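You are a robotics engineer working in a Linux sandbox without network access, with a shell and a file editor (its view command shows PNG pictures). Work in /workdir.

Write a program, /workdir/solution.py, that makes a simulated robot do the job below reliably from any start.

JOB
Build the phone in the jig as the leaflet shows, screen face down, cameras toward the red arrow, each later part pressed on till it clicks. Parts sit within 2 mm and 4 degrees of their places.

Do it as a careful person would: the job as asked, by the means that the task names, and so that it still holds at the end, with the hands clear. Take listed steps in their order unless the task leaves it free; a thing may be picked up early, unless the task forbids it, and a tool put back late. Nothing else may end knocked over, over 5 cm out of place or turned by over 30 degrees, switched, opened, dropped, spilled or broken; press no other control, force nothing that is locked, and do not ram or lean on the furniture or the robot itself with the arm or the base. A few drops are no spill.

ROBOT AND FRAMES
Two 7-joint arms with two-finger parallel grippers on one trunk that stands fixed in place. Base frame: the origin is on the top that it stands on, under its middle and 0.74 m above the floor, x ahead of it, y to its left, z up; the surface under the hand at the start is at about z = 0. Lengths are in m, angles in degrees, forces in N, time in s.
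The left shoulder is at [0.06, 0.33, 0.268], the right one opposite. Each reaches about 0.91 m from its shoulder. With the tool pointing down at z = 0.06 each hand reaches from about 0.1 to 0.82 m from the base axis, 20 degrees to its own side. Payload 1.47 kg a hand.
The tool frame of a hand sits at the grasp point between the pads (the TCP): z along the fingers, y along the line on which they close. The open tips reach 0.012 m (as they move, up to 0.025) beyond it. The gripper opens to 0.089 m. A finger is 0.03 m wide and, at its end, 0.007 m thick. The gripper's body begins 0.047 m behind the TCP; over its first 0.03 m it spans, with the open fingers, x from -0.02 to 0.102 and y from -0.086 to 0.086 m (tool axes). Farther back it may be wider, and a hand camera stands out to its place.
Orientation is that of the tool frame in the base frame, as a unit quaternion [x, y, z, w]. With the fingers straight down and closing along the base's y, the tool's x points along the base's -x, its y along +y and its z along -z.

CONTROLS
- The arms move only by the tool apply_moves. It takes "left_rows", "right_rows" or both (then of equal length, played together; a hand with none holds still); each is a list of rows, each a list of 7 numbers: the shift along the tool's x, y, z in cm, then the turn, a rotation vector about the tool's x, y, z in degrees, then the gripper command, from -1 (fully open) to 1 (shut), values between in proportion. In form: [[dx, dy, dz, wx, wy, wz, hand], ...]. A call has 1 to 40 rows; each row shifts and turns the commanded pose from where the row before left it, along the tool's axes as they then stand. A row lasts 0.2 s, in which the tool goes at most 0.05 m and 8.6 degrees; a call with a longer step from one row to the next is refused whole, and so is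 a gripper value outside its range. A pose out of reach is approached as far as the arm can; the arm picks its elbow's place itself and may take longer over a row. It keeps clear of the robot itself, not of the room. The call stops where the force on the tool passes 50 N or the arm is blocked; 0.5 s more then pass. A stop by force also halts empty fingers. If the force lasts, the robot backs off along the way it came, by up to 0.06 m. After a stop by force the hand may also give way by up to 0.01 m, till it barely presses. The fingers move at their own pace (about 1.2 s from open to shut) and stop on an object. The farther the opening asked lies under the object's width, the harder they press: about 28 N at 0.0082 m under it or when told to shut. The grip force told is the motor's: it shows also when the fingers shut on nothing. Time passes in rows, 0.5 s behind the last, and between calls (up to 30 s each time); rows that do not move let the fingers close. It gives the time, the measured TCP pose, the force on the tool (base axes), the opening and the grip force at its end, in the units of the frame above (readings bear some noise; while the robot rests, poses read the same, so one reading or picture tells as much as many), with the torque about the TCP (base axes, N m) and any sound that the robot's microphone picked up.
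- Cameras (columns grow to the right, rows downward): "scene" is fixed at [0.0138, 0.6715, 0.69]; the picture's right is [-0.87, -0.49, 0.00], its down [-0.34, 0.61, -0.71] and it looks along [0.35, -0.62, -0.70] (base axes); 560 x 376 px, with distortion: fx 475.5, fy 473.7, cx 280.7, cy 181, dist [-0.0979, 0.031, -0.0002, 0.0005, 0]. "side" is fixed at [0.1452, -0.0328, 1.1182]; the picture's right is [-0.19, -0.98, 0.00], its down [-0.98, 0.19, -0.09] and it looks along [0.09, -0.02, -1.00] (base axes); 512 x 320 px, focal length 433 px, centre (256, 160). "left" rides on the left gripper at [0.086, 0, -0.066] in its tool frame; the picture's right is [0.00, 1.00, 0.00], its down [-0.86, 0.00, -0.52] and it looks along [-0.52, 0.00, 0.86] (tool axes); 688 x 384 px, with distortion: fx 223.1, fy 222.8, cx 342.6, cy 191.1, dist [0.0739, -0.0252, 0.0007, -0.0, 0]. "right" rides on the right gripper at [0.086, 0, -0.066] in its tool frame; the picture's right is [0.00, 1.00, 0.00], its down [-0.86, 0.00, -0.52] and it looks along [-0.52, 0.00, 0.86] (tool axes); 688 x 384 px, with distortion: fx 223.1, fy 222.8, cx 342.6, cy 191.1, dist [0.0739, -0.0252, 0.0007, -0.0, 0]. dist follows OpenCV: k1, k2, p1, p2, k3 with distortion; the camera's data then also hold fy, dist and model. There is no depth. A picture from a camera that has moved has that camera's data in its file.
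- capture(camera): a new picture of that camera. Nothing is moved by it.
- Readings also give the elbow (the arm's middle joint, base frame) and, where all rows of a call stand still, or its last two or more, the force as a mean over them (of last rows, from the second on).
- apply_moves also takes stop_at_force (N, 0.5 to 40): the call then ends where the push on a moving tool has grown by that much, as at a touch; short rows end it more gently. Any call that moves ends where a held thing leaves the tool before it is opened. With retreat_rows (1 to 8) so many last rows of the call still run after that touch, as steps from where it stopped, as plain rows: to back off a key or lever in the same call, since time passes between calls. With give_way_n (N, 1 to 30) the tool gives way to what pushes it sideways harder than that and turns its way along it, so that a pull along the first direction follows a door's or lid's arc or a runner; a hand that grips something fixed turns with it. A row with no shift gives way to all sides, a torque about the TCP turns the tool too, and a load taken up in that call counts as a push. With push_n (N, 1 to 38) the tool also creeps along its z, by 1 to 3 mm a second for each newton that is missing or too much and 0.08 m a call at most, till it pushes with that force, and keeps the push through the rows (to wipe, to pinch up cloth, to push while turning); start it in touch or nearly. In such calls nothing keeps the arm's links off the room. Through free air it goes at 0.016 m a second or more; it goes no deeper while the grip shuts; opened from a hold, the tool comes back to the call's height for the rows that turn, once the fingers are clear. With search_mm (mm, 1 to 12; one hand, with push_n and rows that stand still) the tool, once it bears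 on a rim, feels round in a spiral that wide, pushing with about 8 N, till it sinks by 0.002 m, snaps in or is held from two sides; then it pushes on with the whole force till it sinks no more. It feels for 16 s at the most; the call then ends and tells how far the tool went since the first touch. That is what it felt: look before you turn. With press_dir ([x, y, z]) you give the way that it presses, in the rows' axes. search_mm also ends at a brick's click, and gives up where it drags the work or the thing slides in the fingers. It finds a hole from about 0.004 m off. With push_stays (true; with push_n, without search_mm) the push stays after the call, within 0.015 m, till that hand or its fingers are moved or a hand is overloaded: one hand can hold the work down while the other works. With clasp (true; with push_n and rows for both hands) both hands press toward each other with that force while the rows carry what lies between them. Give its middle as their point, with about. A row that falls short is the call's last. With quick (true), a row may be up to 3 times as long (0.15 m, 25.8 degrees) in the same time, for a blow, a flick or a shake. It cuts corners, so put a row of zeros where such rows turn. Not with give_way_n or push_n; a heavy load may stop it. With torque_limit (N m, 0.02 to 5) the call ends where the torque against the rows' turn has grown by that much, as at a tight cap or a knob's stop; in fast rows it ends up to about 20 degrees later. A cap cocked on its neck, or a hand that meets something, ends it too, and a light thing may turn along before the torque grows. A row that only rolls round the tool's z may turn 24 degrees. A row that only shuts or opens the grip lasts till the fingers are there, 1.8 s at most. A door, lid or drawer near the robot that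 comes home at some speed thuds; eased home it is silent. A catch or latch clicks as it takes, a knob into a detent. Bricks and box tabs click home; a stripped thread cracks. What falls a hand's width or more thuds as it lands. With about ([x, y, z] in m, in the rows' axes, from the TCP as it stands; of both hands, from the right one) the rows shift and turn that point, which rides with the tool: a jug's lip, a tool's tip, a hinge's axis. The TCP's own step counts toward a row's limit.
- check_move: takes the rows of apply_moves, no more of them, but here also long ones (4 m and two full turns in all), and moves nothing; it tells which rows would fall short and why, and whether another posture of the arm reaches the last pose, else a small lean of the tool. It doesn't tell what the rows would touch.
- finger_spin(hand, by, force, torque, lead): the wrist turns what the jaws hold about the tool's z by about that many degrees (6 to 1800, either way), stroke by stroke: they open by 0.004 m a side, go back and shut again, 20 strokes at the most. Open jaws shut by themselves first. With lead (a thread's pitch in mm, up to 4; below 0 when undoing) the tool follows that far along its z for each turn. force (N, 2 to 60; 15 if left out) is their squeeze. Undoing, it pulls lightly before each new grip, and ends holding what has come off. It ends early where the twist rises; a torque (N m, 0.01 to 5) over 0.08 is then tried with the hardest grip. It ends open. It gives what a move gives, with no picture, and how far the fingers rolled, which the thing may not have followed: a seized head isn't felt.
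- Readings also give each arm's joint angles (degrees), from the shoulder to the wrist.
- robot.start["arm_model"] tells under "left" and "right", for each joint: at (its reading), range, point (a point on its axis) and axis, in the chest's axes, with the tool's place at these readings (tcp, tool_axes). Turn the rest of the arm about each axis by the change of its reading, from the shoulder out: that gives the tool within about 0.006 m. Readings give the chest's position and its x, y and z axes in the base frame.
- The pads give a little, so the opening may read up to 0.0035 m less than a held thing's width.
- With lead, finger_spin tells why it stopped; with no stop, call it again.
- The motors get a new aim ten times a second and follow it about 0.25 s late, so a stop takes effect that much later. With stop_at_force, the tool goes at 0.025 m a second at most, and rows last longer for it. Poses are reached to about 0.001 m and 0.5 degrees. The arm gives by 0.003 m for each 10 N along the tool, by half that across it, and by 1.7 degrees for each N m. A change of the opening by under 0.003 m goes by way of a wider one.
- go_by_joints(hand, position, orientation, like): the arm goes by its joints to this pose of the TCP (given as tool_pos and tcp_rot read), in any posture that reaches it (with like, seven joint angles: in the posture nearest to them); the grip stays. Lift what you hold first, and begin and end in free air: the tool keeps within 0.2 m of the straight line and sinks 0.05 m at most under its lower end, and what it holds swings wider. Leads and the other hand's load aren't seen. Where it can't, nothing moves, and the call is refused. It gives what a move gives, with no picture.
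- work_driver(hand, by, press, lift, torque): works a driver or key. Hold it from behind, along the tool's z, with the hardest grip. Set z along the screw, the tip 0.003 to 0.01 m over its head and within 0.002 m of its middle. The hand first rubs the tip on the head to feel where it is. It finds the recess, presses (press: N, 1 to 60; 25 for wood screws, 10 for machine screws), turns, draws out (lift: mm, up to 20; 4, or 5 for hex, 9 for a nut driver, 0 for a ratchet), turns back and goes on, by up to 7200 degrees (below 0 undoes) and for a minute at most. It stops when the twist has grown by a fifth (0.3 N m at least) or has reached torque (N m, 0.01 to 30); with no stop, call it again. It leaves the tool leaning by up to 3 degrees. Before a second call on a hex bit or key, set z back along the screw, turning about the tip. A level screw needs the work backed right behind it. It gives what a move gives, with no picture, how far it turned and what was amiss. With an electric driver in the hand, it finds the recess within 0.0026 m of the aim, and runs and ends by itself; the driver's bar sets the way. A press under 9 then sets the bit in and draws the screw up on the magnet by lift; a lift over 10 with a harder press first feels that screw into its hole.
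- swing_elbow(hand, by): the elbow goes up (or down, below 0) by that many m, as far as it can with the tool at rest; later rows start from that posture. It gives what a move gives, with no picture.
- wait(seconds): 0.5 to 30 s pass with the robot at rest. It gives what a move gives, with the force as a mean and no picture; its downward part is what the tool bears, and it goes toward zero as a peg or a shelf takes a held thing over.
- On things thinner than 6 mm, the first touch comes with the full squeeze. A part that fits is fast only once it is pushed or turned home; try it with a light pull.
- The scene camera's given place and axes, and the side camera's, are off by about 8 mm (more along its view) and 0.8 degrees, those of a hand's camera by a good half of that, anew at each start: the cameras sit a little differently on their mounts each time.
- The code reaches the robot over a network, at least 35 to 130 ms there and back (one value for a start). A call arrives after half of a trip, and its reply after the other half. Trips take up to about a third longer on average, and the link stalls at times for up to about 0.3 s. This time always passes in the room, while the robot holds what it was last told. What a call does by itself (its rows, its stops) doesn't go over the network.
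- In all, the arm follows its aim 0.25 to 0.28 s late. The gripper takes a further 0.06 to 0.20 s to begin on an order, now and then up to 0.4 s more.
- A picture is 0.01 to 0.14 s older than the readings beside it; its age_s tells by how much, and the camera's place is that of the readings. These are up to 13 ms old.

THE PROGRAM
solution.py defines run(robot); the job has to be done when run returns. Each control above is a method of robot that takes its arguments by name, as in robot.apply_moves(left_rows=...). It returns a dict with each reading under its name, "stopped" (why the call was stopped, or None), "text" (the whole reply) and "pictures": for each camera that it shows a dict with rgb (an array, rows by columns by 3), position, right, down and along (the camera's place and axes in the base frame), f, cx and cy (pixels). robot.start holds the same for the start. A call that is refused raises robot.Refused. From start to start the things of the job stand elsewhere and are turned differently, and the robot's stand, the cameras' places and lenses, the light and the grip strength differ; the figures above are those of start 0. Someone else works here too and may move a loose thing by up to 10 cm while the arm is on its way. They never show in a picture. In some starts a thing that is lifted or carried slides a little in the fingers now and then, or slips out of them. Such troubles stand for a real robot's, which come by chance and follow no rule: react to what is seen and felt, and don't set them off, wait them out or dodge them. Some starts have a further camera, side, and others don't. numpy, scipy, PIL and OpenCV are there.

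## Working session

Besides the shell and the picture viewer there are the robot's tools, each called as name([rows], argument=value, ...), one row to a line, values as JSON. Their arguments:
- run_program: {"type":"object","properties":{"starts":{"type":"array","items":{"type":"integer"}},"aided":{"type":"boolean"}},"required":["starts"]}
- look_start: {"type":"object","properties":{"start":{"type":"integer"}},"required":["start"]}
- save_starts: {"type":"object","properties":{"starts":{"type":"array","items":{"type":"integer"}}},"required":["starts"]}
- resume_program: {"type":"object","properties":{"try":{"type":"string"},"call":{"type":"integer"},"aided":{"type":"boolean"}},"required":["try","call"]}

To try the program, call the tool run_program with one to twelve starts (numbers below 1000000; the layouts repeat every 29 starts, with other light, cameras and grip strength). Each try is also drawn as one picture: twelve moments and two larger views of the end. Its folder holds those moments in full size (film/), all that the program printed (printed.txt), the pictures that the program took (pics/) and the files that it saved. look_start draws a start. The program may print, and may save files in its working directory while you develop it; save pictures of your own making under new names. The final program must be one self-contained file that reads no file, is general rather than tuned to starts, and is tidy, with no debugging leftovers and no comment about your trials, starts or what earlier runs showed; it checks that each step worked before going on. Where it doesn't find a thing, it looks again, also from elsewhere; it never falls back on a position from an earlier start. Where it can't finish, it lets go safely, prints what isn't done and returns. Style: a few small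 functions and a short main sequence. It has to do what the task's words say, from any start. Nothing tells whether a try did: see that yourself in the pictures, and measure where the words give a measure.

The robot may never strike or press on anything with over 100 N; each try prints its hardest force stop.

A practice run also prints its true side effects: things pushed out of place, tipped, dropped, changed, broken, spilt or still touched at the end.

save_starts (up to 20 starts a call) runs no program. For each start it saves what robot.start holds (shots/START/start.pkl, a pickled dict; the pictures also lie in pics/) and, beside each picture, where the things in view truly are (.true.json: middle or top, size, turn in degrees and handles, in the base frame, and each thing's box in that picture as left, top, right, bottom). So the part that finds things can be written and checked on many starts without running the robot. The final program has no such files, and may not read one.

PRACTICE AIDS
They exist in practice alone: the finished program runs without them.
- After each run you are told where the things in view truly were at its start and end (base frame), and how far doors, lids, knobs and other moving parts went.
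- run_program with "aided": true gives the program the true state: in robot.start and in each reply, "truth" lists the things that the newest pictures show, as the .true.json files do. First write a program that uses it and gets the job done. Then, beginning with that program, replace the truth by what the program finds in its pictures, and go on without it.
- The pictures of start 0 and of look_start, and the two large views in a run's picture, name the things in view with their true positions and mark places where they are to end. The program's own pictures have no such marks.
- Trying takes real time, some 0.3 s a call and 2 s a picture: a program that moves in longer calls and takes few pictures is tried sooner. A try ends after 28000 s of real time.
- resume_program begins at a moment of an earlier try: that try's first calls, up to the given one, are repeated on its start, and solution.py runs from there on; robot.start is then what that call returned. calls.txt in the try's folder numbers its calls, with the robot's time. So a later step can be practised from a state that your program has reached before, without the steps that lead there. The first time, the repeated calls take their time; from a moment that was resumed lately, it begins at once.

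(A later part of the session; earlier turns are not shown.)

```bash
cd /workdir && cat src/a_geometry.py src/d_arm.py
```

```text
"""Builds the phone of the leaflet in its jig.

Lengths are in mm and angles in degrees; poses are 4 x 4 matrices. Parts are found by matching
painted models to the pictures of the hand cameras, are held between the corners of the leaning
fingers and are set into their pockets by feel.
"""
import re
from contextlib import suppress
from dataclasses import dataclass, replace
from functools import lru_cache
from itertools import product

import cv2
import numpy as np
from numpy.linalg import inv, norm, solve
from scipy import fft, ndimage
from scipy.spatial.transform import Rotation

cv2.setNumThreads(1)


class Trouble(Exception):
    """A step did not work."""


# ---------------------------------------------------------------- geometry

def twist(v):
    """The pose made of the shift v[:3] and the rotation vector v[3:] (radians)."""
    T = np.eye(4)
    T[:3, :3], T[:3, 3] = cv2.Rodrigues(np.array(v[3:], float))[0], v[:3]
    return T


def untwist(T):
    return np.r_[T[:3, 3], Rotation.from_matrix(T[:3, :3]).as_rotvec()]


def turn(x=0, y=0, z=0):
    return twist(np.radians([0, 0, 0, x, y, z]))


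def pose(x=0, y=0, z=0, yaw=0):
    return twist([x, y, z, 0, 0, np.radians(yaw)])


def apply(T, points):
    return np.asarray(points, float) @ T[:3, :3].T + T[:3, 3]


def raised(T, dz):
    return pose(z=dz) @ T


def moved_to(T, position):
    return pose(*(position - T[:3, 3])) @ T


def yaw_of(T):
    return np.degrees(np.arctan2(-T[0, 1], T[1, 1]))


def angle_between(A, B):
    return np.degrees(norm(untwist(inv(A) @ B)[3:]))


def distance(A, B):
    return norm(A[:3, 3] - B[:3, 3])


def wrap(angle):
    return (angle + 180) % 360 - 180


def unit(angle):
    return np.array([np.cos(np.radians(angle)), np.sin(np.radians(angle)), 0])


def hand(x, y, z, heading, lean=0):
    """The tool pointing down; a lean brings the camera over the fingertips."""
    return pose(x, y, z, heading) @ turn(y=180 + lean)


# ---------------------------------------------------------------- arms

BASES = {'left': np.array([60., 330, 0]), 'right': np.array([60., -330, 0])}
POLE = np.zeros(3)
FULL_WIDTH = 88.8
CARRY_HEIGHT = 100
HULL = np.array([(0, 0, -10, 30), (0, 50, -60, 36), (0, -50, -60, 36), (0, 0, -75, 42), (50, 0, -80, 25),
                 (90, 0, -78, 28), (0, 0, -125, 48), (0, 0, -185, 55), (0, 0, -250, 60)], float)


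class Room:
    """The space that the hands may use, as a map of distances to what stands up from the table."""
    LOW, CELL = np.array([-300., -800, 0]), 10
    CELLS = (115, 160, 50)

    def __init__(self, safe_x, views=()):
        self.safe_x = safe_x
        grid = np.stack(np.indices(self.CELLS, np.float32), -1) * self.CELL + self.LOW
        x, z = grid[..., 0], grid[..., 2]
        free = (x < safe_x + 20 + z / 2) & (x < safe_x + 300) | (z > 290) & (x < safe_x + 300)
        for view in views:
            free[~free] = np.concatenate([view.sees_table(some) for some in np.array_split(grid[~free], 6)])
        for k in range(22, -1, -1):  # the leaflets lean back, by one cell in two
            free[:-1, :, k] |= free[1:, :, k + 2]
        for centre, radius in ((BASES['left'], 45), (BASES['right'], 45), (POLE, 45)):
            free &= norm((grid - centre)[..., :2], axis=-1) > radius
        self.gaps = (ndimage.distance_transform_edt(free) * self.CELL).astype(np.float32)

    def gap(self, points):
        return ndimage.map_coordinates(self.gaps, ((points - self.LOW) / self.CELL).T, order=1, mode='nearest')

    def crowding(self, T):
        """How far the hand at T lacks a margin of 20 mm."""
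        return max(0, np.max(HULL[:, 3] + 20 - self.gap(apply(T, HULL[:, :3]))))


class Arm:
    def __init__(self, robot, side, room):
        self.robot, self.side, self.base = robot, side, BASES[side]
        self.mount, self.blur, self.cast, self.jig, self.room = CAMERA, 0.8, np.ones(3), None, room
        self.sounds = []
        self.read(robot.start)
        self.aim, self.opening, self.parked = self.T, FULL_WIDTH, False

    def read(self, reply):
        value = lambda name: reply[f'{self.side}_{name}']
        self.T = twist(np.r_[np.array(value('tool_pos')) * 1000, Rotation.from_quat(value('tcp_rot')).as_rotvec()])
        self.width, self.squeeze = value('grip_width') * 1000, value('gripper_force')
        self.force, self.wrist = np.array(value('force')), value('joint angles')[6] * np.sign(self.base[1])
        self.elbow, self.stopped = np.array(value('elbow')) * 1000, reply['stopped']
        self.sounds += re.findall('snap|pop|click', ' '.join(re.findall('^heard.*', reply['text'], re.M)))

    def rows(self, poses, step=45, most_turn=8):
        """The rows through the poses, and the aim that they leave after the robot's rounding."""
        rows, aim = [], self.aim
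        for goal in poses:
            start, shift, spin = aim, goal[:3, 3] - aim[:3, 3], untwist(inv(aim) @ goal)[3:]
            count = int(max(1, np.ceil(norm(shift) / step), np.ceil(np.degrees(norm(spin)) / most_turn)))
            for share in np.arange(1, count + 1) / count:
                v = untwist(inv(aim) @ pose(*shift * share) @ start @ twist([0, 0, 0, *spin * share]))
                row = np.r_[np.round(v[:3] / 10, 2), np.round(np.degrees(v[3:]), 1)]
                aim = aim @ twist(np.r_[row[:3] * 10, np.radians(row[3:])])
                rows.append([*row.tolist(), float(np.clip(1 - 2 * self.opening / FULL_WIDTH, -1, 1))])
        return rows, aim

    def move(self, *poses, step=45, **options):
        rows, self.aim = self.rows(poses, step)
        for first in range(0, len(rows), 40):
            self.read(self.robot.apply_moves(**{f'{self.side}_rows': rows[first:first + 40]}, **options))
            if self.stopped:
                break
        arrived = not self.stopped and distance(self.T, self.aim) < 4 and angle_between(self.T, self.aim) < 3
        if not arrived:
            self.aim = self.T
        return arrived

    def grip(self, opening):
        self.opening = opening
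        self.move(self.aim, self.aim)

    def settle(self, goal, sideways, upward):
        """Goes to the goal and corrects what is left, till it is within these bounds."""
        self.move(goal, goal, step=8)
        for _ in range(8):
            error = goal[:3, 3] - self.T[:3, 3]
            if norm(error[:2]) < sideways and abs(error[2]) < upward:
                break
            aim = pose(*0.6 * error) @ self.aim
            self.move(aim, aim)

    def feel_down(self, depth, step=1):
        """Sinks till it touches something, and tells whether it did."""
        self.move(raised(self.aim, -depth), step=step, stop_at_force=1.5)
        return bool(self.stopped)

    def push_down(self, force, **options):
        self.move(self.aim, self.aim, self.aim, push_n=force, press_dir=(-self.T[2, :3]).tolist(), **options)
        self.aim = self.T

    def rise(self, height):
        self.move(raised(self.aim, min(height, 6)), raised(self.aim, height), step=20)

    def can_reach(self, poses):
        rows, _ = self.rows(poses, 2000, 100)
        return f'{self.side} hand would fall short' not in self.robot.check_move(**{f'{self.side}_rows': rows})

    def polar(self, T):
        x, y, _ = T[:3, 3] - self.base
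        return np.hypot(x, y), np.degrees(np.arctan2(y, x))

    def free_spot(self, radius, azimuth):
        """The nearest place where the upright hand can turn freely."""
        spot = self.base + max(radius, 260) * unit(azimuth)
        for centre, least in ((POLE, 200), *((base, 200) for base in BASES.values())):
            spot = centre + (spot - centre) * max(1, least / norm(spot - centre))
        return np.array([min(spot[0], self.room.safe_x), spot[1], 0])

    def wrist_after(self, start, wrist, goal):
        return wrist + wrap(yaw_of(goal) - yaw_of(start)) - (self.polar(goal)[1] - self.polar(start)[1])

    def route(self, start, wrist, goal):
        """The poses from start to goal: straight if they are near, else upright over the free zone."""
        spin = wrap(yaw_of(goal) - yaw_of(start))
        unwound = wrap(self.wrist_after(start, wrist, goal)) - self.wrist_after(start, wrist, goal)
        if distance(start, goal) < 170 and angle_between(start, goal) < 50 and abs(unwound) < 1:
            return [goal]
        legs = []
        for T in (start, goal):
            high = raised(T, max(0, CARRY_HEIGHT - T[2, 3]))
            upright = hand(*self.free_spot(*self.polar(T))[:2], high[2, 3], yaw_of(T))
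            legs.append([high, moved_to(high, (high + upright)[:3, 3] / 2), upright])
        a, b = (np.array([*self.polar(leg[2]), leg[2][2, 3]]) for leg in legs)
        count = int(max(abs(spin + unwound), 2 * abs(b[1] - a[1])) / 70) + 1
        across = [hand(*self.free_spot(*(a + (b - a) * share)[:2])[:2], (a + (b - a) * share)[2],
                       yaw_of(start) + (spin + unwound) * share) for share in np.arange(1, count) / count]
        return legs[0] + across + legs[1][::-1] + [goal]

    def strain(self, goal):
        """How much a pose is to be avoided: obstacles, a wrist near its stop or in line with the forearm."""
        radius, azimuth = self.polar(goal)
        wrist_radius = norm((apply(goal, [0, 0, -250]) - self.base)[:2])
        toward_base = goal[:3, 2] @ unit(azimuth)
        return (self.room.crowding(goal) / 3 + max(0, 30 - abs(wrap(yaw_of(goal) - azimuth))) / 10
                + 8 * max(0, toward_base - 0.2) + max(0, 220 - wrist_radius, wrist_radius - 650) / 40)

    def go(self, goal):
        """Travels to the goal, if it is in reach."""
        route = self.route(self.T, self.wrist, goal)
        if not self.can_reach(route):
            return False
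        self.parked = False
        return self.move(*route)

    def raise_elbow(self):
        """Turning the hand lets the elbow drift aside, where it loses reach."""
        wrist = apply(self.T, [0, 0, -200]) - self.base
        if abs(np.cross(wrist, self.elbow - self.base)[2]) > 70 * norm(wrist[:2]):
            self.read(self.robot.swing_elbow(hand=self.side, by=0.3))

    def park(self):
        self.raise_elbow()
        outward = 65 * np.sign(self.base[1])
        for heading in sorted((outward + 90, outward - 90, outward + 180), key=lambda h: abs(wrap(h - yaw_of(self.T)))):
            self.parked = self.parked or self.go(hand(*(self.base + 400 * unit(outward))[:2], 320, heading))

    def shoot(self):
        return View(self.robot.capture(camera=self.side)['pictures'][self.side], self)

    def look(self, target, height, earlier=(), leans=(0, 15, 31), headings=range(0, 360, 30), slants=(0, 22, 35)):
        """A picture of the target with the fingertips that far above it, from another side than the earlier ones."""
        self.raise_elbow()
        options = []
        for heading, lean, slant, side in product(headings, leans, slants, range(0, 360, 45)):
            if slant == 0 and side:
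                continue
            camera = hand(0, 0, 0, heading, lean) @ self.mount
            above = height + 28 + camera[2, 3]
            eye = target + above * (np.tan(np.radians(slant)) * unit(side) + [0, 0, 1])
            camera = moved_to(camera, eye)
            x, y, z = apply(inv(camera), target)
            if abs(x) > 0.8 * z or not -0.6 * z < y < 0.15 * z:
                continue
            goal, sight = camera @ inv(self.mount), (eye - target) / norm(eye - target)
            sameness = sum(max(0, sight @ view.sight(target) - 0.75) for view in earlier)
            travel = abs(wrap(self.wrist_after(self.T, self.wrist, goal)) - self.wrist)
            if self.room.crowding(goal) < 15:
                options.append((self.strain(goal) + slant / 40 + z / 50 + travel / 90 + 20 * sameness, goal))
        options.sort(key=lambda option: option[0])
        for _, goal in options[:6] + options[6:100:6]:
            if self.go(goal):
                return self.shoot()
        return None
```

```bash
cd /workdir && cat src/f_hands.py
```

```text
# ---------------------------------------------------------------- choosing a grip

@dataclass
class Hold:
    """A way to take a part. The frame, given in the part, lies between the finger corners with its z up."""
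    frame: np.ndarray
    width: float
    lean: float
    tipping: float = 0  # how far the part is to be tipped over as it is put down
    play: float = 7  # how much wider the fingers are opened

    @property
    def tool(self):
        return self.frame @ hand(0, 0, 0, 0, self.lean) @ pose(15, 0, -tip_depth(self.width))

    @property
    def opening(self):
        return self.width + self.play

    def fingers(self):
        """Points on the open fingertips, in the part."""
        ys = np.outer((1, -1), (self.width / 2 + 0.7, self.opening / 2 + 3.5, self.opening / 2 + 7.5)).ravel()
        outline = [(x, 0) for x in range(-15, 16, 3)] + [(-15, -z) for z in range(3, 22, 3)]
        return apply(self.tool, [(x, y, tip_depth(self.width) + z) for (x, z), y in product(outline, ys)])


def holds(found):
    """The ways to take the part as it lies."""
    part, T = found.part, found.T
    up = np.round(levelled(T)[0][2, :3])
    ahead = np.array([1, 0, 0] if up[2] else [0, 0, -1])  # a part on its side shows its underside that way
    base = pose(*part.model.middle)
    base[:3, :3] = np.array([ahead, np.cross(up, ahead), up]).T
    size = np.abs(base[:3, :3].T) @ part.model.size
    base = base @ pose(z=-size[2] / 2)
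    for angle in range(0, 360, 30 if part.symmetry > 4 and up[2] else 90):
        depth, width = size[:2] if angle % 180 == 0 else size[1::-1]
        if found.upright:
            if width < 70 and not (part.waist and angle % 180):
                yield from (Hold(pose(*part.grip, angle), part.waist or width, lean) for lean in (30, 18, 45))
            continue
        yield Hold(base @ pose(0, 0, size[2] / 2 - 1.2, angle), width, 30)
        if up[2]:
            yield Hold(base @ pose(yaw=angle) @ pose(depth / 2 - 2, 0, 0.5), width, 62, -62 - np.degrees(np.arcsin(min(depth - 2, 10.5) / 30)))
        elif angle == 0:
            yield Hold(base @ pose(depth / 2 + 0.3, 0, min(size[2] - 4.5, size[2] / 2 - 1.2 if part.symmetry > 4 else 99)), width, 3, 57)


def neighbours(bench, found):
    """The loose parts that lie close to this one."""
    near = [examine(spot.part, found.views, spot.centre) for spot in bench.waiting(but=found.part)
            if norm((spot.outline - found.centre)[:, :2], axis=1).min() < min(found.part.length, 60) / 2 + 18]
    return [other for other in near if other.score > LEAST and other.apart(found) > 4]


def overlap(points, model, T):
    return model.buries(apply(inv(T), points)).max()


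def clear_spots(bench, found, radius):
    """Places on the bare table to put the part down."""
    free = bench.free
    for other in bench.waiting(but=found.part):
        free = np.minimum(free, norm((MAP - other.centre)[..., :2], axis=2) - other.part.length / 2)
    reach = np.min([norm(MAP - base, axis=2) for base in BASES.values()], 0)
    merit = np.minimum(free, radius) - norm(MAP - found.centre, axis=2) / 25 - np.abs(reach - 330) / 15
    for _ in range(4):
        spot = MAP[np.unravel_index(np.argmax(merit), merit.shape)]
        merit = merit - 99 * (norm(MAP - spot, axis=2) < 80)
        yield spot


def free_radius(bench, found):
    """How far round the part the table is bare."""
    around = norm((MAP - found.centre)[..., :2], axis=2)
    return around[(bench.free == 0) & (around > found.part.length + 8)].min()


def on_table(found, hold, spot, heading):
    """The pose of the part as it is let go at the spot."""
    T = pose(yaw=heading) @ turn(y=hold.tipping) @ inv(hold.frame)
    lowest = apply(T, np.vstack([found.part.model.points, hold.fingers()]))[:, 2].min()
    return pose(*(spot - apply(T, found.part.model.middle))[:2], -lowest) @ T


def awkwardness(bench, found, hold, others):
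    """What speaks against a hold: things under the fingers, or a hand that comes too near the table."""
    fingers, tool = apply(found.T, hold.fingers()), found.T @ hold.tool
    floor = found.outline[:, 2].min()
    things = bench.standing(found.views[0].arm) + [(other.part.model, other.T) for other in others]
    buried = max(floor - fingers[:, 2].min() - 1, *(overlap(fingers, *thing) for thing in things))
    frame = levelled(found.T @ hold.frame)[0]
    strips = [plane(raised(frame, 2) @ pose(-2, side * (hold.opening / 2 + 5)), (8, 14), 1) for side in (1, -1)]
    clutter = max(roughness(found.views, strip)[1:-1, 1:-1].max() for strip in strips)
    headroom = (apply(tool, HULL[1:, :3])[:, 2] - HULL[1:, 3]).min()
    cramped = headroom < 24 and free_radius(bench, found) < 70
    return min(8 * buried, 12) + buried + (7 - hold.play) / 2 + min(20 * clutter, 4) + 20 * cramped + max(0, 12 - headroom) + 10 * tool[2, 1] ** 2 + abs(hold.lean - 30) / 30


def plan(bench, found, others, failed, to_seat):
    """The best move that an arm can make, as (arm, hold, pose of the part at the end, whether that is its seat):
    into the phone, else tipped toward upright or as it is onto the bare table."""
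    part, options = found.part, []
    spots = list(clear_spots(bench, found, part.length / 2 + 35 if found.upright else 110))
    for hold in (replace(hold, play=play) for hold in holds(found) for play in (7, 4)):
        tool = found.T @ hold.tool
        cost = awkwardness(bench, found, hold, others) + 6 * sum(distance(tool, T) < 8 and angle_between(tool, T) < 20 for T in failed)
        if cost > (12 if others and to_seat else 40):
            continue
        for rank, arm in enumerate(bench.nearest(found.centre)):
            ends = [(0, seat, True) for seat in bench.seats(part, arm) if to_seat and found.upright
                    and abs(wrap(2 * (yaw_of(inv(arm.jig) @ seat @ hold.frame) - part.across))) < 10]
            for (order, spot), heading in product(enumerate(spots), range(0, 360, 45)) if hold.lean == 30 or hold.tipping else ():
                end = on_table(found, hold, spot, heading)
                askew = abs(wrap(part.symmetry * (yaw_of(end) - yaw_of(arm.jig)))) / part.symmetry / 30 * found.upright
                ends.append((order + askew + (2 if hold.tipping else 9), end, False))
            start = cost + 2 * rank + arm.strain(tool)
            options += [(start + extra + arm.strain(end @ hold.tool), arm, hold, end, seated) for extra, end, seated in ends]
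    options.sort(key=lambda option: option[0])
    out_of_reach = set()
    for cost, arm, hold, end, seated in options:
        if len(out_of_reach) < 25 and (arm, id(hold)) not in out_of_reach:
            take, put = found.T @ hold.tool, end @ hold.tool
            there = arm.route(arm.T, arm.wrist, raised(take, 20)) + [take]
            onward = arm.route(raised(take, 20), wrap(arm.wrist_after(arm.T, arm.wrist, take)), raised(put, 20)) + [put]
            if arm.can_reach(there + onward):
                note('plan', part.name, arm.side, cost, 'lean', hold.lean, hold.tipping, 'headings', yaw_of(take), yaw_of(put), seated, len(out_of_reach))
                return arm, hold, end, seated
            out_of_reach.add((arm, id(hold) if not arm.can_reach(there) else id(end)))
    return None


# ---------------------------------------------------------------- taking and putting

def holding(arm, hold):
    return arm.squeeze > 4 and abs(arm.width - hold.width) < 2.5


def take(arm, found, hold):
    """Picks the part up and returns the pose of the tool in the part."""
    arm.opening = hold.opening
    if not arm.go(raised(found.T @ hold.tool, found.part.model.size[2] + 12)):
        raise Trouble('the hand did not get to the part')
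    found = refined(found, found.views + [arm.shoot()])
    _, (patch,) = fit(found.part.model, found.views[-1:], found.T, [1e-3] * 6, ((1, 1.2, 1),))
    note('before grip', likeness(found.T, patch), found.score, found.centre, truth=found.part.name)
    if likeness(found.T, patch) < 0.1:
        raise Trouble('the part is no longer there')
    goal = found.T @ hold.tool
    top = found.outline[:, 2].max() - apply(found.T, hold.frame[:3, 3])[2]
    arm.settle(raised(goal, top + 2), 0.8, 1.5)
    if not arm.feel_down(arm.T[2, 3] - goal[2, 3], step=2):
        arm.settle(goal, 0.8, 0.35)
    elif arm.T[2, 3] > goal[2, 3] + max(1.1, top - 2.2):
        note('blocked', arm.T[:3, 3] - goal[:3, 3])
        raise Trouble('the fingers met something')
    arm.grip(max(0, hold.width - 5))
    grasp = squared(inv(found.T) @ arm.T, hold)
    note('gripped', arm.T[:3, 3] - goal[:3, 3], arm.width, arm.squeeze, arm.force)
    arm.rise(20)
    if not holding(arm, hold):
        raise Trouble('the grip missed')
    return grasp


def squared(grasp, hold):
    """The pads centre the part and square it to themselves."""
    slip = untwist(inv(hold.tool) @ grasp) * [1, 0, 1, 0, 1, 0]
    return hold.tool @ twist(slip)


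def carry(bench, arm, part, hold, grasp, end):
    arrived = arm.go(raised(end @ grasp, part.model.size[2] + 12))
    bench.expect(part, pose(*(arm.T @ inv(grasp))[:2, 3], 6))
    if not arrived or not holding(arm, hold):
        note('carry', arrived, arm.width, arm.squeeze, arm.stopped)
        raise Trouble('the part was lost on the way')


def let_go(arm):
    arm.grip(arm.width + 4)
    arm.rise(12)


def set_down(bench, arm, part, grasp, end):
    arm.move(raised(end @ grasp, 5), step=10)
    arm.feel_down(12, step=1.5)
    note('set down', (arm.T @ inv(grasp))[:3, 3] - end[:3, 3])
    let_go(arm)
    bench.expect(part, end)


def insert(arm, part, hold, grasp, seat):
    """Lowers the part into its place, feeling for the pocket, and lets go."""
    held, (patch,) = fit(part.model, [arm.shoot()], arm.T @ inv(grasp), [1.5, 1.5, 0.3, 1, 1, 1])
    seen = squared(inv(held) @ arm.T, hold)
    note('in hand', likeness(held, patch), untwist(inv(arm.T @ inv(grasp)) @ held)[:3], np.degrees(untwist(inv(arm.T @ inv(grasp)) @ held)[3:]), truth=part.name)
    if likeness(held, patch) > 0.3 and distance(inv(seen), inv(grasp)) > 0.8:
        grasp = seen
    goal, height = seat @ grasp, max(3, 0.9 * part.model.size[2], 6 * (part is PARTS[0]))
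    arm.settle(raised(goal, height), 0.45, 1)
    arm.sounds.clear()
    arm.feel_down(height + 2)
    note('touch', (inv(seat) @ arm.T @ inv(grasp))[:3, 3], arm.sounds)
    if 'snap' not in arm.sounds:
        arm.push_down(3, search_mm=2)
        note('search', (inv(seat) @ arm.T @ inv(grasp))[:3, 3], arm.sounds, arm.stopped, arm.width)
    let_go(arm)


def press(arm, part, seat):
    """Presses on the middle of the part with the corners of the shut fingers till it clicks."""
    goal = raised(seat, part.model.size[2]) @ pose(yaw=yaw_of(arm.T) - yaw_of(seat)) @ Hold(pose(), 0, 30).tool
    arm.opening = 0
    arm.move(raised(goal, 12))
    arm.grip(0)
    arm.settle(raised(goal, 3), 1, 1)
    arm.feel_down(8)
    note('press', arm.T[:3, 3] - goal[:3, 3], arm.sounds)
    for force in (3, 5, 8):
        if 'snap' not in arm.sounds:
            arm.push_down(force)
            note('press', force, arm.T[:3, 3] - goal[:3, 3], arm.sounds)
    arm.rise(12)


def check(bench, arm, part, seat):
    """Looks at the part in the phone and tells whether it sits in its place."""
    arm.opening = FULL_WIDTH
    arm.rise(15 + max(0, part.length - 40) / 2)
    arm.grip(FULL_WIDTH)
    T, (patch,) = fit(part.model, [arm.shoot()], seat, [2, 2, 0.05, 0.1, 0.1, 5])
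    note('check', likeness(T, patch), (inv(seat) @ T)[:3, 3], yaw_of(inv(seat) @ T), arm.sounds, truth=part.name)
    bench.expect(part, seat)
    return True


def handle(bench, found, failed, to_seat=True):
    """Makes one move with the part, or with another that is in its way. Tells whether it is now in the phone."""
    part, others = found.part, neighbours(bench, found)
    move = None if any(overlap(found.outline, other.part.model, other.T) > 3 and other.centre[2] > found.centre[2] + 2 for other in others) \
        else plan(bench, found, others, failed, to_seat)
    if not move:
        if not others or not to_seat:
            raise Trouble(f'no grip was found for the {part.name}')
        handle(bench, locate(bench, min(others, key=lambda other: norm(other.centre - found.centre)).part), failed, to_seat=False)
        return False
    arm, hold, end, seated = move
    failed.append(found.T @ hold.tool)
    grasp = take(bench.use(arm), found, hold)
    carry(bench, arm, part, hold, grasp, end)
    if not seated:
        set_down(bench, arm, part, grasp, end)
        return False
    insert(arm, part, hold, grasp, end)
    if part is not PARTS[0] and 'snap' not in arm.sounds:
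        press(arm, part, end)
    return check(bench, arm, part, end)


def recover(bench):
    """Sets down whatever a hand still holds and lifts it clear."""
    for arm in bench.arms:
        if not arm.parked:
            if arm.squeeze > 4 and arm.width > 3:
                arm.feel_down(arm.T[2, 3] - 20, step=3)
                let_go(arm)
            arm.rise(25)


def install(bench, part):
    failed = []
    for _ in range(8):
        for arm in bench.arms:
            arm.opening = FULL_WIDTH
        try:
            if handle(bench, locate(bench, part), failed):
                bench.built.append(part)
                return
        except Trouble as trouble:
            note('TROUBLE', trouble)
            recover(bench)
    raise Trouble(f'the {part.name} would not go in')


def prepare(robot):
    bench = Bench(robot)
    find_jig(bench)
    for arm in bench.arms[::-1]:
        calibrate(bench, arm)
    survey(bench)
    return bench
```

```bash
cd /workdir && cat src/e_bench.py; cat dev.py; cat build.py; cat ed.py
```

```text
# ---------------------------------------------------------------- the bench

SURE, LEAST = 0.43, 0.28  # scores of a sighting
MAP_CELL = 5
MAP = plane(pose(330, 40), (250, 140), MAP_CELL)


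class Bench:
    """What is known of the work place: the jig, the free table, and where each part may lie."""

    def __init__(self, robot):
        room = Room(300)
        self.arms = [Arm(robot, side, room) for side in BASES]
        self.spots, self.built, self.free = {}, [], None

    def nearest(self, point):
        return sorted(self.arms, key=lambda arm: norm(arm.base - point))

    def use(self, arm):
        for other in self.arms:
            if other is not arm and not other.parked:
                other.park()
        return arm

    def look(self, point, height, *earlier, **options):
        """A picture of the point by the nearer arm that can take it."""
        for extra, arm in product((0, 40, 100), self.nearest(point)):
            if norm(arm.base - point) < 750:
                view = self.use(arm).look(np.array(point, float), height + extra, earlier, **options)
                if view:
                    return view
        raise Trouble(f'cannot look at {np.round(point)}')

    def seats(self, part, arm):
        return [arm.jig @ pose(*part.seat, yaw) for yaw in np.arange(part.symmetry) * 360 / part.symmetry]

    def standing(self, arm):
        """The jig and what is built in it, as (model, pose)."""
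        return [(part.model, self.seats(part, arm)[0]) for part in [JIG] + self.built]

    def waiting(self, but=None):
        """The other loose parts, where they most likely lie."""
        return [spots[0] for part, spots in self.spots.items() if spots and part is not but and part not in self.built]

    def expect(self, part, T):
        """Notes where the part was last seen or left."""
        self.spots[part] = [Sighting(part, T, 1)] + [spot for spot in self.spots[part] if spot.score < 1]


def find_jig(bench):
    """Looks over the table from high up for the jig, and for what stands in the way of the arms."""
    for shift in (0, -120):
        views = [bench.look((x + shift, y, 0), 320, leans=(31,))
                 for x, y in ((450, 150), (480, 450), (300, 400), (300, -350), (480, -330), (450, -40))]
        sheets = [Sheet([view], pose(*view.T[:2, 3], 12), (900, 900), JIG.grain) for view in views]
        found = match(JIG, sheets, 1)[0]
        note('jig', found.score, found.centre, yaw_of(found.T))
        if found.score > 0.25:
            room = Room(found.centre[0] + 110, views)
            for arm in bench.arms:
                arm.room, arm.jig = room, pose(*found.centre[:2], 0, yaw_of(found.T))
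            return
    raise Trouble('the jig was not found')


def calibrate(bench, arm):
    """Fits the jig's pose and the camera's place on the hand to pictures of the jig from all round."""
    azimuth, spread, mount_spread = arm.polar(arm.jig)[1], [15, 15, 0.01, 0.01, 0.01, 5], [5, 5, 8, 0.6, 0.6, 0.6]
    views = [bench.use(arm).look(apply(arm.jig, [0, 0, 14]), 45, leans=(lean,), headings=azimuth + side + np.array([-20, 0, 20]))
             for side, lean in ((60, 45), (120, 0), (180, -10), (240, 45), (300, 0))]
    views = [view for view in views if view]
    if len(views) < 3:
        raise Trouble(f'the {arm.side} hand cannot look at the jig')
    T = match(JIG, [Sheet(views, raised(arm.jig, 14), (300, 300), JIG.grain)], 1)[0].T
    T, _ = fit(JIG.model, views, pose(*T[:2, 3], 0, yaw_of(T)), spread, ((6, 1.5, 6), (3, 1.2, 4), (2, 1, 3)), mount_spread)

    def redness(end):
        samples = [view.sample(plane(end @ pose(-81, 0, 5.9), (10, 6), 1), 1) for view in views]
        return sum(np.sum(seen * (image[..., 0] - image[..., 1])) for image, seen in samples)

    T = max((T, T @ turn(z=180)), key=redness)

    def misfit(sigma):
        arm.blur = sigma
        return sum(np.log(patch.variance) for patch in fit(JIG.model, views[:3], T, spread, ((1, 0.5, 1),))[1])

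    arm.blur = min((0.4, 0.6, 0.8, 1.1, 1.5), key=misfit)
    arm.jig, patches = fit(JIG.model, views, T, spread, ((1, 0.5, 4),), mount_spread)
    cream = np.median([patch.colours[JIG.model.shades.index(('cream', 2, True)) - 1] for patch in patches], 0) / COLOURS['cream']
    arm.cast = cream / cream.mean()
    note('calibrated', arm.side, len(views), arm.jig[:3, 3], yaw_of(arm.jig), untwist(inv(CAMERA) @ arm.mount)[:3], arm.blur, [likeness(arm.jig, p) for p in patches])
    return views


def scan(part, sheets, count=5):
    """The places in the sheets where the part may lie."""
    spots = []
    for spot in match(part, sheets, count):
        if all(spot.apart(other) > 8 + part.length / 3 for other in spots):
            spots.append(spot)
    return spots


def overview(view, grain):
    return Sheet([view], pose(*view.T[:2, 3], 11, yaw_of(view.tool)), (380, 560), grain)


def survey(bench):
    """Takes pictures till the whole table within reach is seen, and notes where the parts may lie."""
    room, points, views = bench.arms[0].room, MAP.reshape(-1, 3), []
    open_table = lambda places: room.gap(places * [1, 1, 0] + [0, 0, 50]) > 12
    unseen = ((np.min([norm(points - base, axis=1) for base in BASES.values()], 0) < 610) & (points[:, 0] > 20)
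              & (np.abs(points[:, 1] - 40) < 580) & open_table(points)).reshape(MAP.shape[:2])
    table = np.zeros_like(unseen)
    while unseen.sum() > 15 and len(views) < 22:
        own_side = (MAP[..., 1] > 0) == (bench.arms[1].parked)
        wanted = unseen * own_side if (unseen * own_side).sum() > 8 else unseen
        cell = np.unravel_index(np.argmax(blur(np.float32(wanted), 14) * wanted), unseen.shape)
        unseen &= norm(MAP - MAP[cell], axis=2) > 20
        try:
            views.append(bench.look(MAP[cell], 90, leans=(31,)))
        except Trouble:
            continue
        seen = (views[-1].sample(MAP + [0, 0, 8], 1)[1] > 0) & (norm((MAP - views[-1].T[:3, 3])[..., :2], axis=2) < 1.3 * views[-1].T[2, 3])
        table |= seen & views[-1].sees_table(points).reshape(seen.shape)
        unseen &= ~seen
    bench.free = ndimage.distance_transform_edt(np.pad(table, 1))[1:-1, 1:-1] * MAP_CELL
    taken, sheets = [], []
    for part in sorted(set(PARTS) - set(bench.built), key=lambda part: -part.length):
        if not sheets or sheets[0].grain != part.grain:
            sheets = [overview(view, part.grain) for view in views]
        spots = [spot for spot in scan(part, sheets) if open_table(spot.centre[None])[0]]
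        for spot in spots:
            spot.score *= 0.6 if any(covers(other, spot) for other in taken) else 1
        bench.spots[part] = likeliest(spots)[:10]
        taken += bench.spots[part][:int(part.length > 17)]
    note('survey', len(views), unseen.sum())


def covers(large, small, margin=2):
    return all(np.abs(apply(inv(large.T), small.centre)[:2]) < large.part.model.size[:2] / 2 + margin)


def inspect(bench, part, point):
    """Looks closely at a place where the part may lie."""
    height, side = 30 + max(0, part.length - 40) / 2, 2 * part.length + 50
    views = [bench.look(point, height, slants=(22, 35))]
    spots = scan(part, [Sheet(views, pose(*point[:2], point[2] + 2), (side, side), 0.7 * part.grain)], 2)
    point = max(spots, key=lambda spot: spot.score - norm(spot.centre - point) / 200).centre if spots else point
    for _ in range(2):
        views = views + [bench.look(point, height, *views, slants=(22, 35))]
        found = examine(part, views, point)
        note('examined', part.name, len(views), found.score, found.centre, yaw_of(found.T), np.degrees(np.arccos(found.T[2, 2])), truth=part.name)
        if found.score < 0.15 or found.score > 0.5 and found.upright and (levelled(found.T)[1] < 1 or part.length > 30):
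            break
        point = found.centre
    if found.score > LEAST and (found.score < 0.55 or not found.upright) and is_something_else(bench, found):
        found.score = 0
    return found


def is_something_else(bench, found):
    """Whether what was found is only a piece of a larger part."""
    for spot in bench.waiting():
        if spot.part.length > found.part.length and covers(spot, found, 6):
            rival = examine(spot.part, found.views, spot.centre)
            note('rival', spot.part.name, rival.score, covers(rival, found, -1))
            if covers(rival, found, -1) and rival.upright and rival.score > max(SURE, 0.8 * found.score):
                return True
    return False


def look_around(bench, part, point):
    """The places within a hand's length of the point where the part may lie now."""
    views = [bench.look(point, 90, leans=(31,))]
    views.append(bench.look(point, 90, *views, leans=(31,), headings=yaw_of(views[0].tool) + np.arange(90, 271, 30)))
    spots = scan(part, [overview(view, part.grain) for view in views])
    return [Sighting(part, spot.T, spot.score + 0.1) for spot in spots if norm(spot.centre - point) < 125]


def locate(bench, part):
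    """Finds the part: at its likeliest place, round about there, at the other places, then all over the table."""
    for last_resort in (False, True):
        spots, tried, best = list(bench.spots[part]), [], Sighting(part, pose(), 0)
        while spots and len(tried) < 7 and best.score < (SURE if len(tried) < 3 else LEAST + 0.07):
            spot = spots.pop(0)
            if all(spot.apart(other) > 10 for other in tried):
                tried.append(spot)
                with suppress(Trouble):
                    best = likeliest([best, inspect(bench, part, spot.centre)])[0]
                    if len(tried) == 1 and best.score < SURE:
                        spots = likeliest(spots + look_around(bench, part, spot.centre))
        if best.score > LEAST:
            bench.expect(part, best.T)
            return best
        if not last_resort:
            survey(bench)
    raise Trouble(f'the {part.name} was not found')
import main,rec,time,os,pickle,re,json,traceback,numpy as np
def fmt(a):
    if isinstance(a,(float,np.floating)): return '%.2f'%a
    if isinstance(a,np.ndarray): return '['+' '.join('%.1f'%v for v in a.ravel())+']'
    if isinstance(a,(list,tuple)): return '['+' '.join(fmt(v) for v in a)+']'
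    return str(a)[:140]
def run(robot):
    cfg=json.load(open('/workdir/cfg.json')); robot=rec.Rec(robot); log=open('log.txt','w')
    def note(*a,truth=None):
        t=robot.truth.get(truth); e=' T%s y%s t%s z%s'%(np.round(np.array(t['centre'])*1000).astype(int),t['yaw'],t['tilt'],np.round(np.array(t['foot_top_z'])*1000).astype(int)) if t else ''
        print('%d/%d'%(robot.count,robot.n.get('capture',0)),' '.join(fmt(v) for v in a)+e,file=log,flush=True)
    main.note=note; start=int(os.getcwd().split('start')[-1])
    def save(b,name):
        for a in b.arms: a.robot=None
        r=b.arms[0].room; g=r.gaps; r.gaps=np.minimum(g,255).astype(np.uint8)
        pickle.dump(b,open('state_%s.pkl'%name,'wb')); r.gaps=g
        for a in b.arms: a.robot=robot
        note('== saved',name,'cpu %.0f'%time.process_time())
    try:
        if robot.start['time']>0:
            b=pickle.load(open('/workdir/runs/'+cfg['state'],'rb')); b.arms[0].room.gaps=b.arms[0].room.gaps.astype(np.float32); P={p.name:p for p in main.PARTS}
            b.spots={P[p.name]:[main.Sighting(P[p.name],x.T,x.score) for x in s] for p,s in b.spots.items()}; b.built=[P[p.name] for p in b.built]
            for a in b.arms: a.robot=robot; a.read(robot.start)
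        elif cfg.get('bare'): b=main.Bench(robot)
        elif cfg.get('fast'):
            b=main.Bench(robot); main.find_jig(b)
            for a in b.arms[::-1]: main.calibrate(b,a)
            T=pickle.load(open('/workdir/truths.pkl','rb'))[start%29]; b.free=np.full(main.MAP.shape[:2],200.)
            for p in main.PARTS:
                t=T.get(p.name); b.spots[p]=[main.Sighting(p,main.pose(t['centre'][0]*1000,t['centre'][1]*1000,t['foot_top_z'][0]*1000,t['yaw']),.6)] if t else []
            save(b,'0')
        else:
            b=main.prepare(robot); save(b,'0')
        if cfg.get('exp'):
            g=dict(vars(main)); g.update(main=main,start=start,bench=b,robot=robot,note=note,cfg=cfg,P={p.name:p for p in main.PARTS}); exec(open('/workdir/'+cfg['exp']).read(),g); log.flush(); robot.report(); return
        if hasattr(main,'clear_jig') and not b.built: main.clear_jig(b)
        for i,p in enumerate(main.PARTS[:cfg.get('upto',18)]):
            if p not in b.built: main.install(b,p); save(b,str(i+1))
        for a in b.arms: a.park()
    except Exception:
        note('FAILED'); traceback.print_exc(file=log); print(traceback.format_exc()[-300:])
    log.flush(); robot.report()
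import glob
src=''.join(open(f).read() for f in sorted(glob.glob('/workdir/src/[a-z]_*.py')))
open('/workdir/main.py','w').write(src+'\n\ndef note(*a,**k): pass\n')
def sub(f,*pairs):
    f='/workdir/src/'+f if '/' not in f else f
    s=open(f).read()
    for a,b in zip(pairs[::2],pairs[1::2]):
        assert a in s,(f,a); s=s.replace(a,b)
    open(f,'w').write(s)
def block(f,start,end,new):
    f='/workdir/src/'+f; s=open(f).read(); a=s.index(start); b=s.index(end,a+1) if end else len(s)
    open(f,'w').write(s[:a]+new+s[b:])
```

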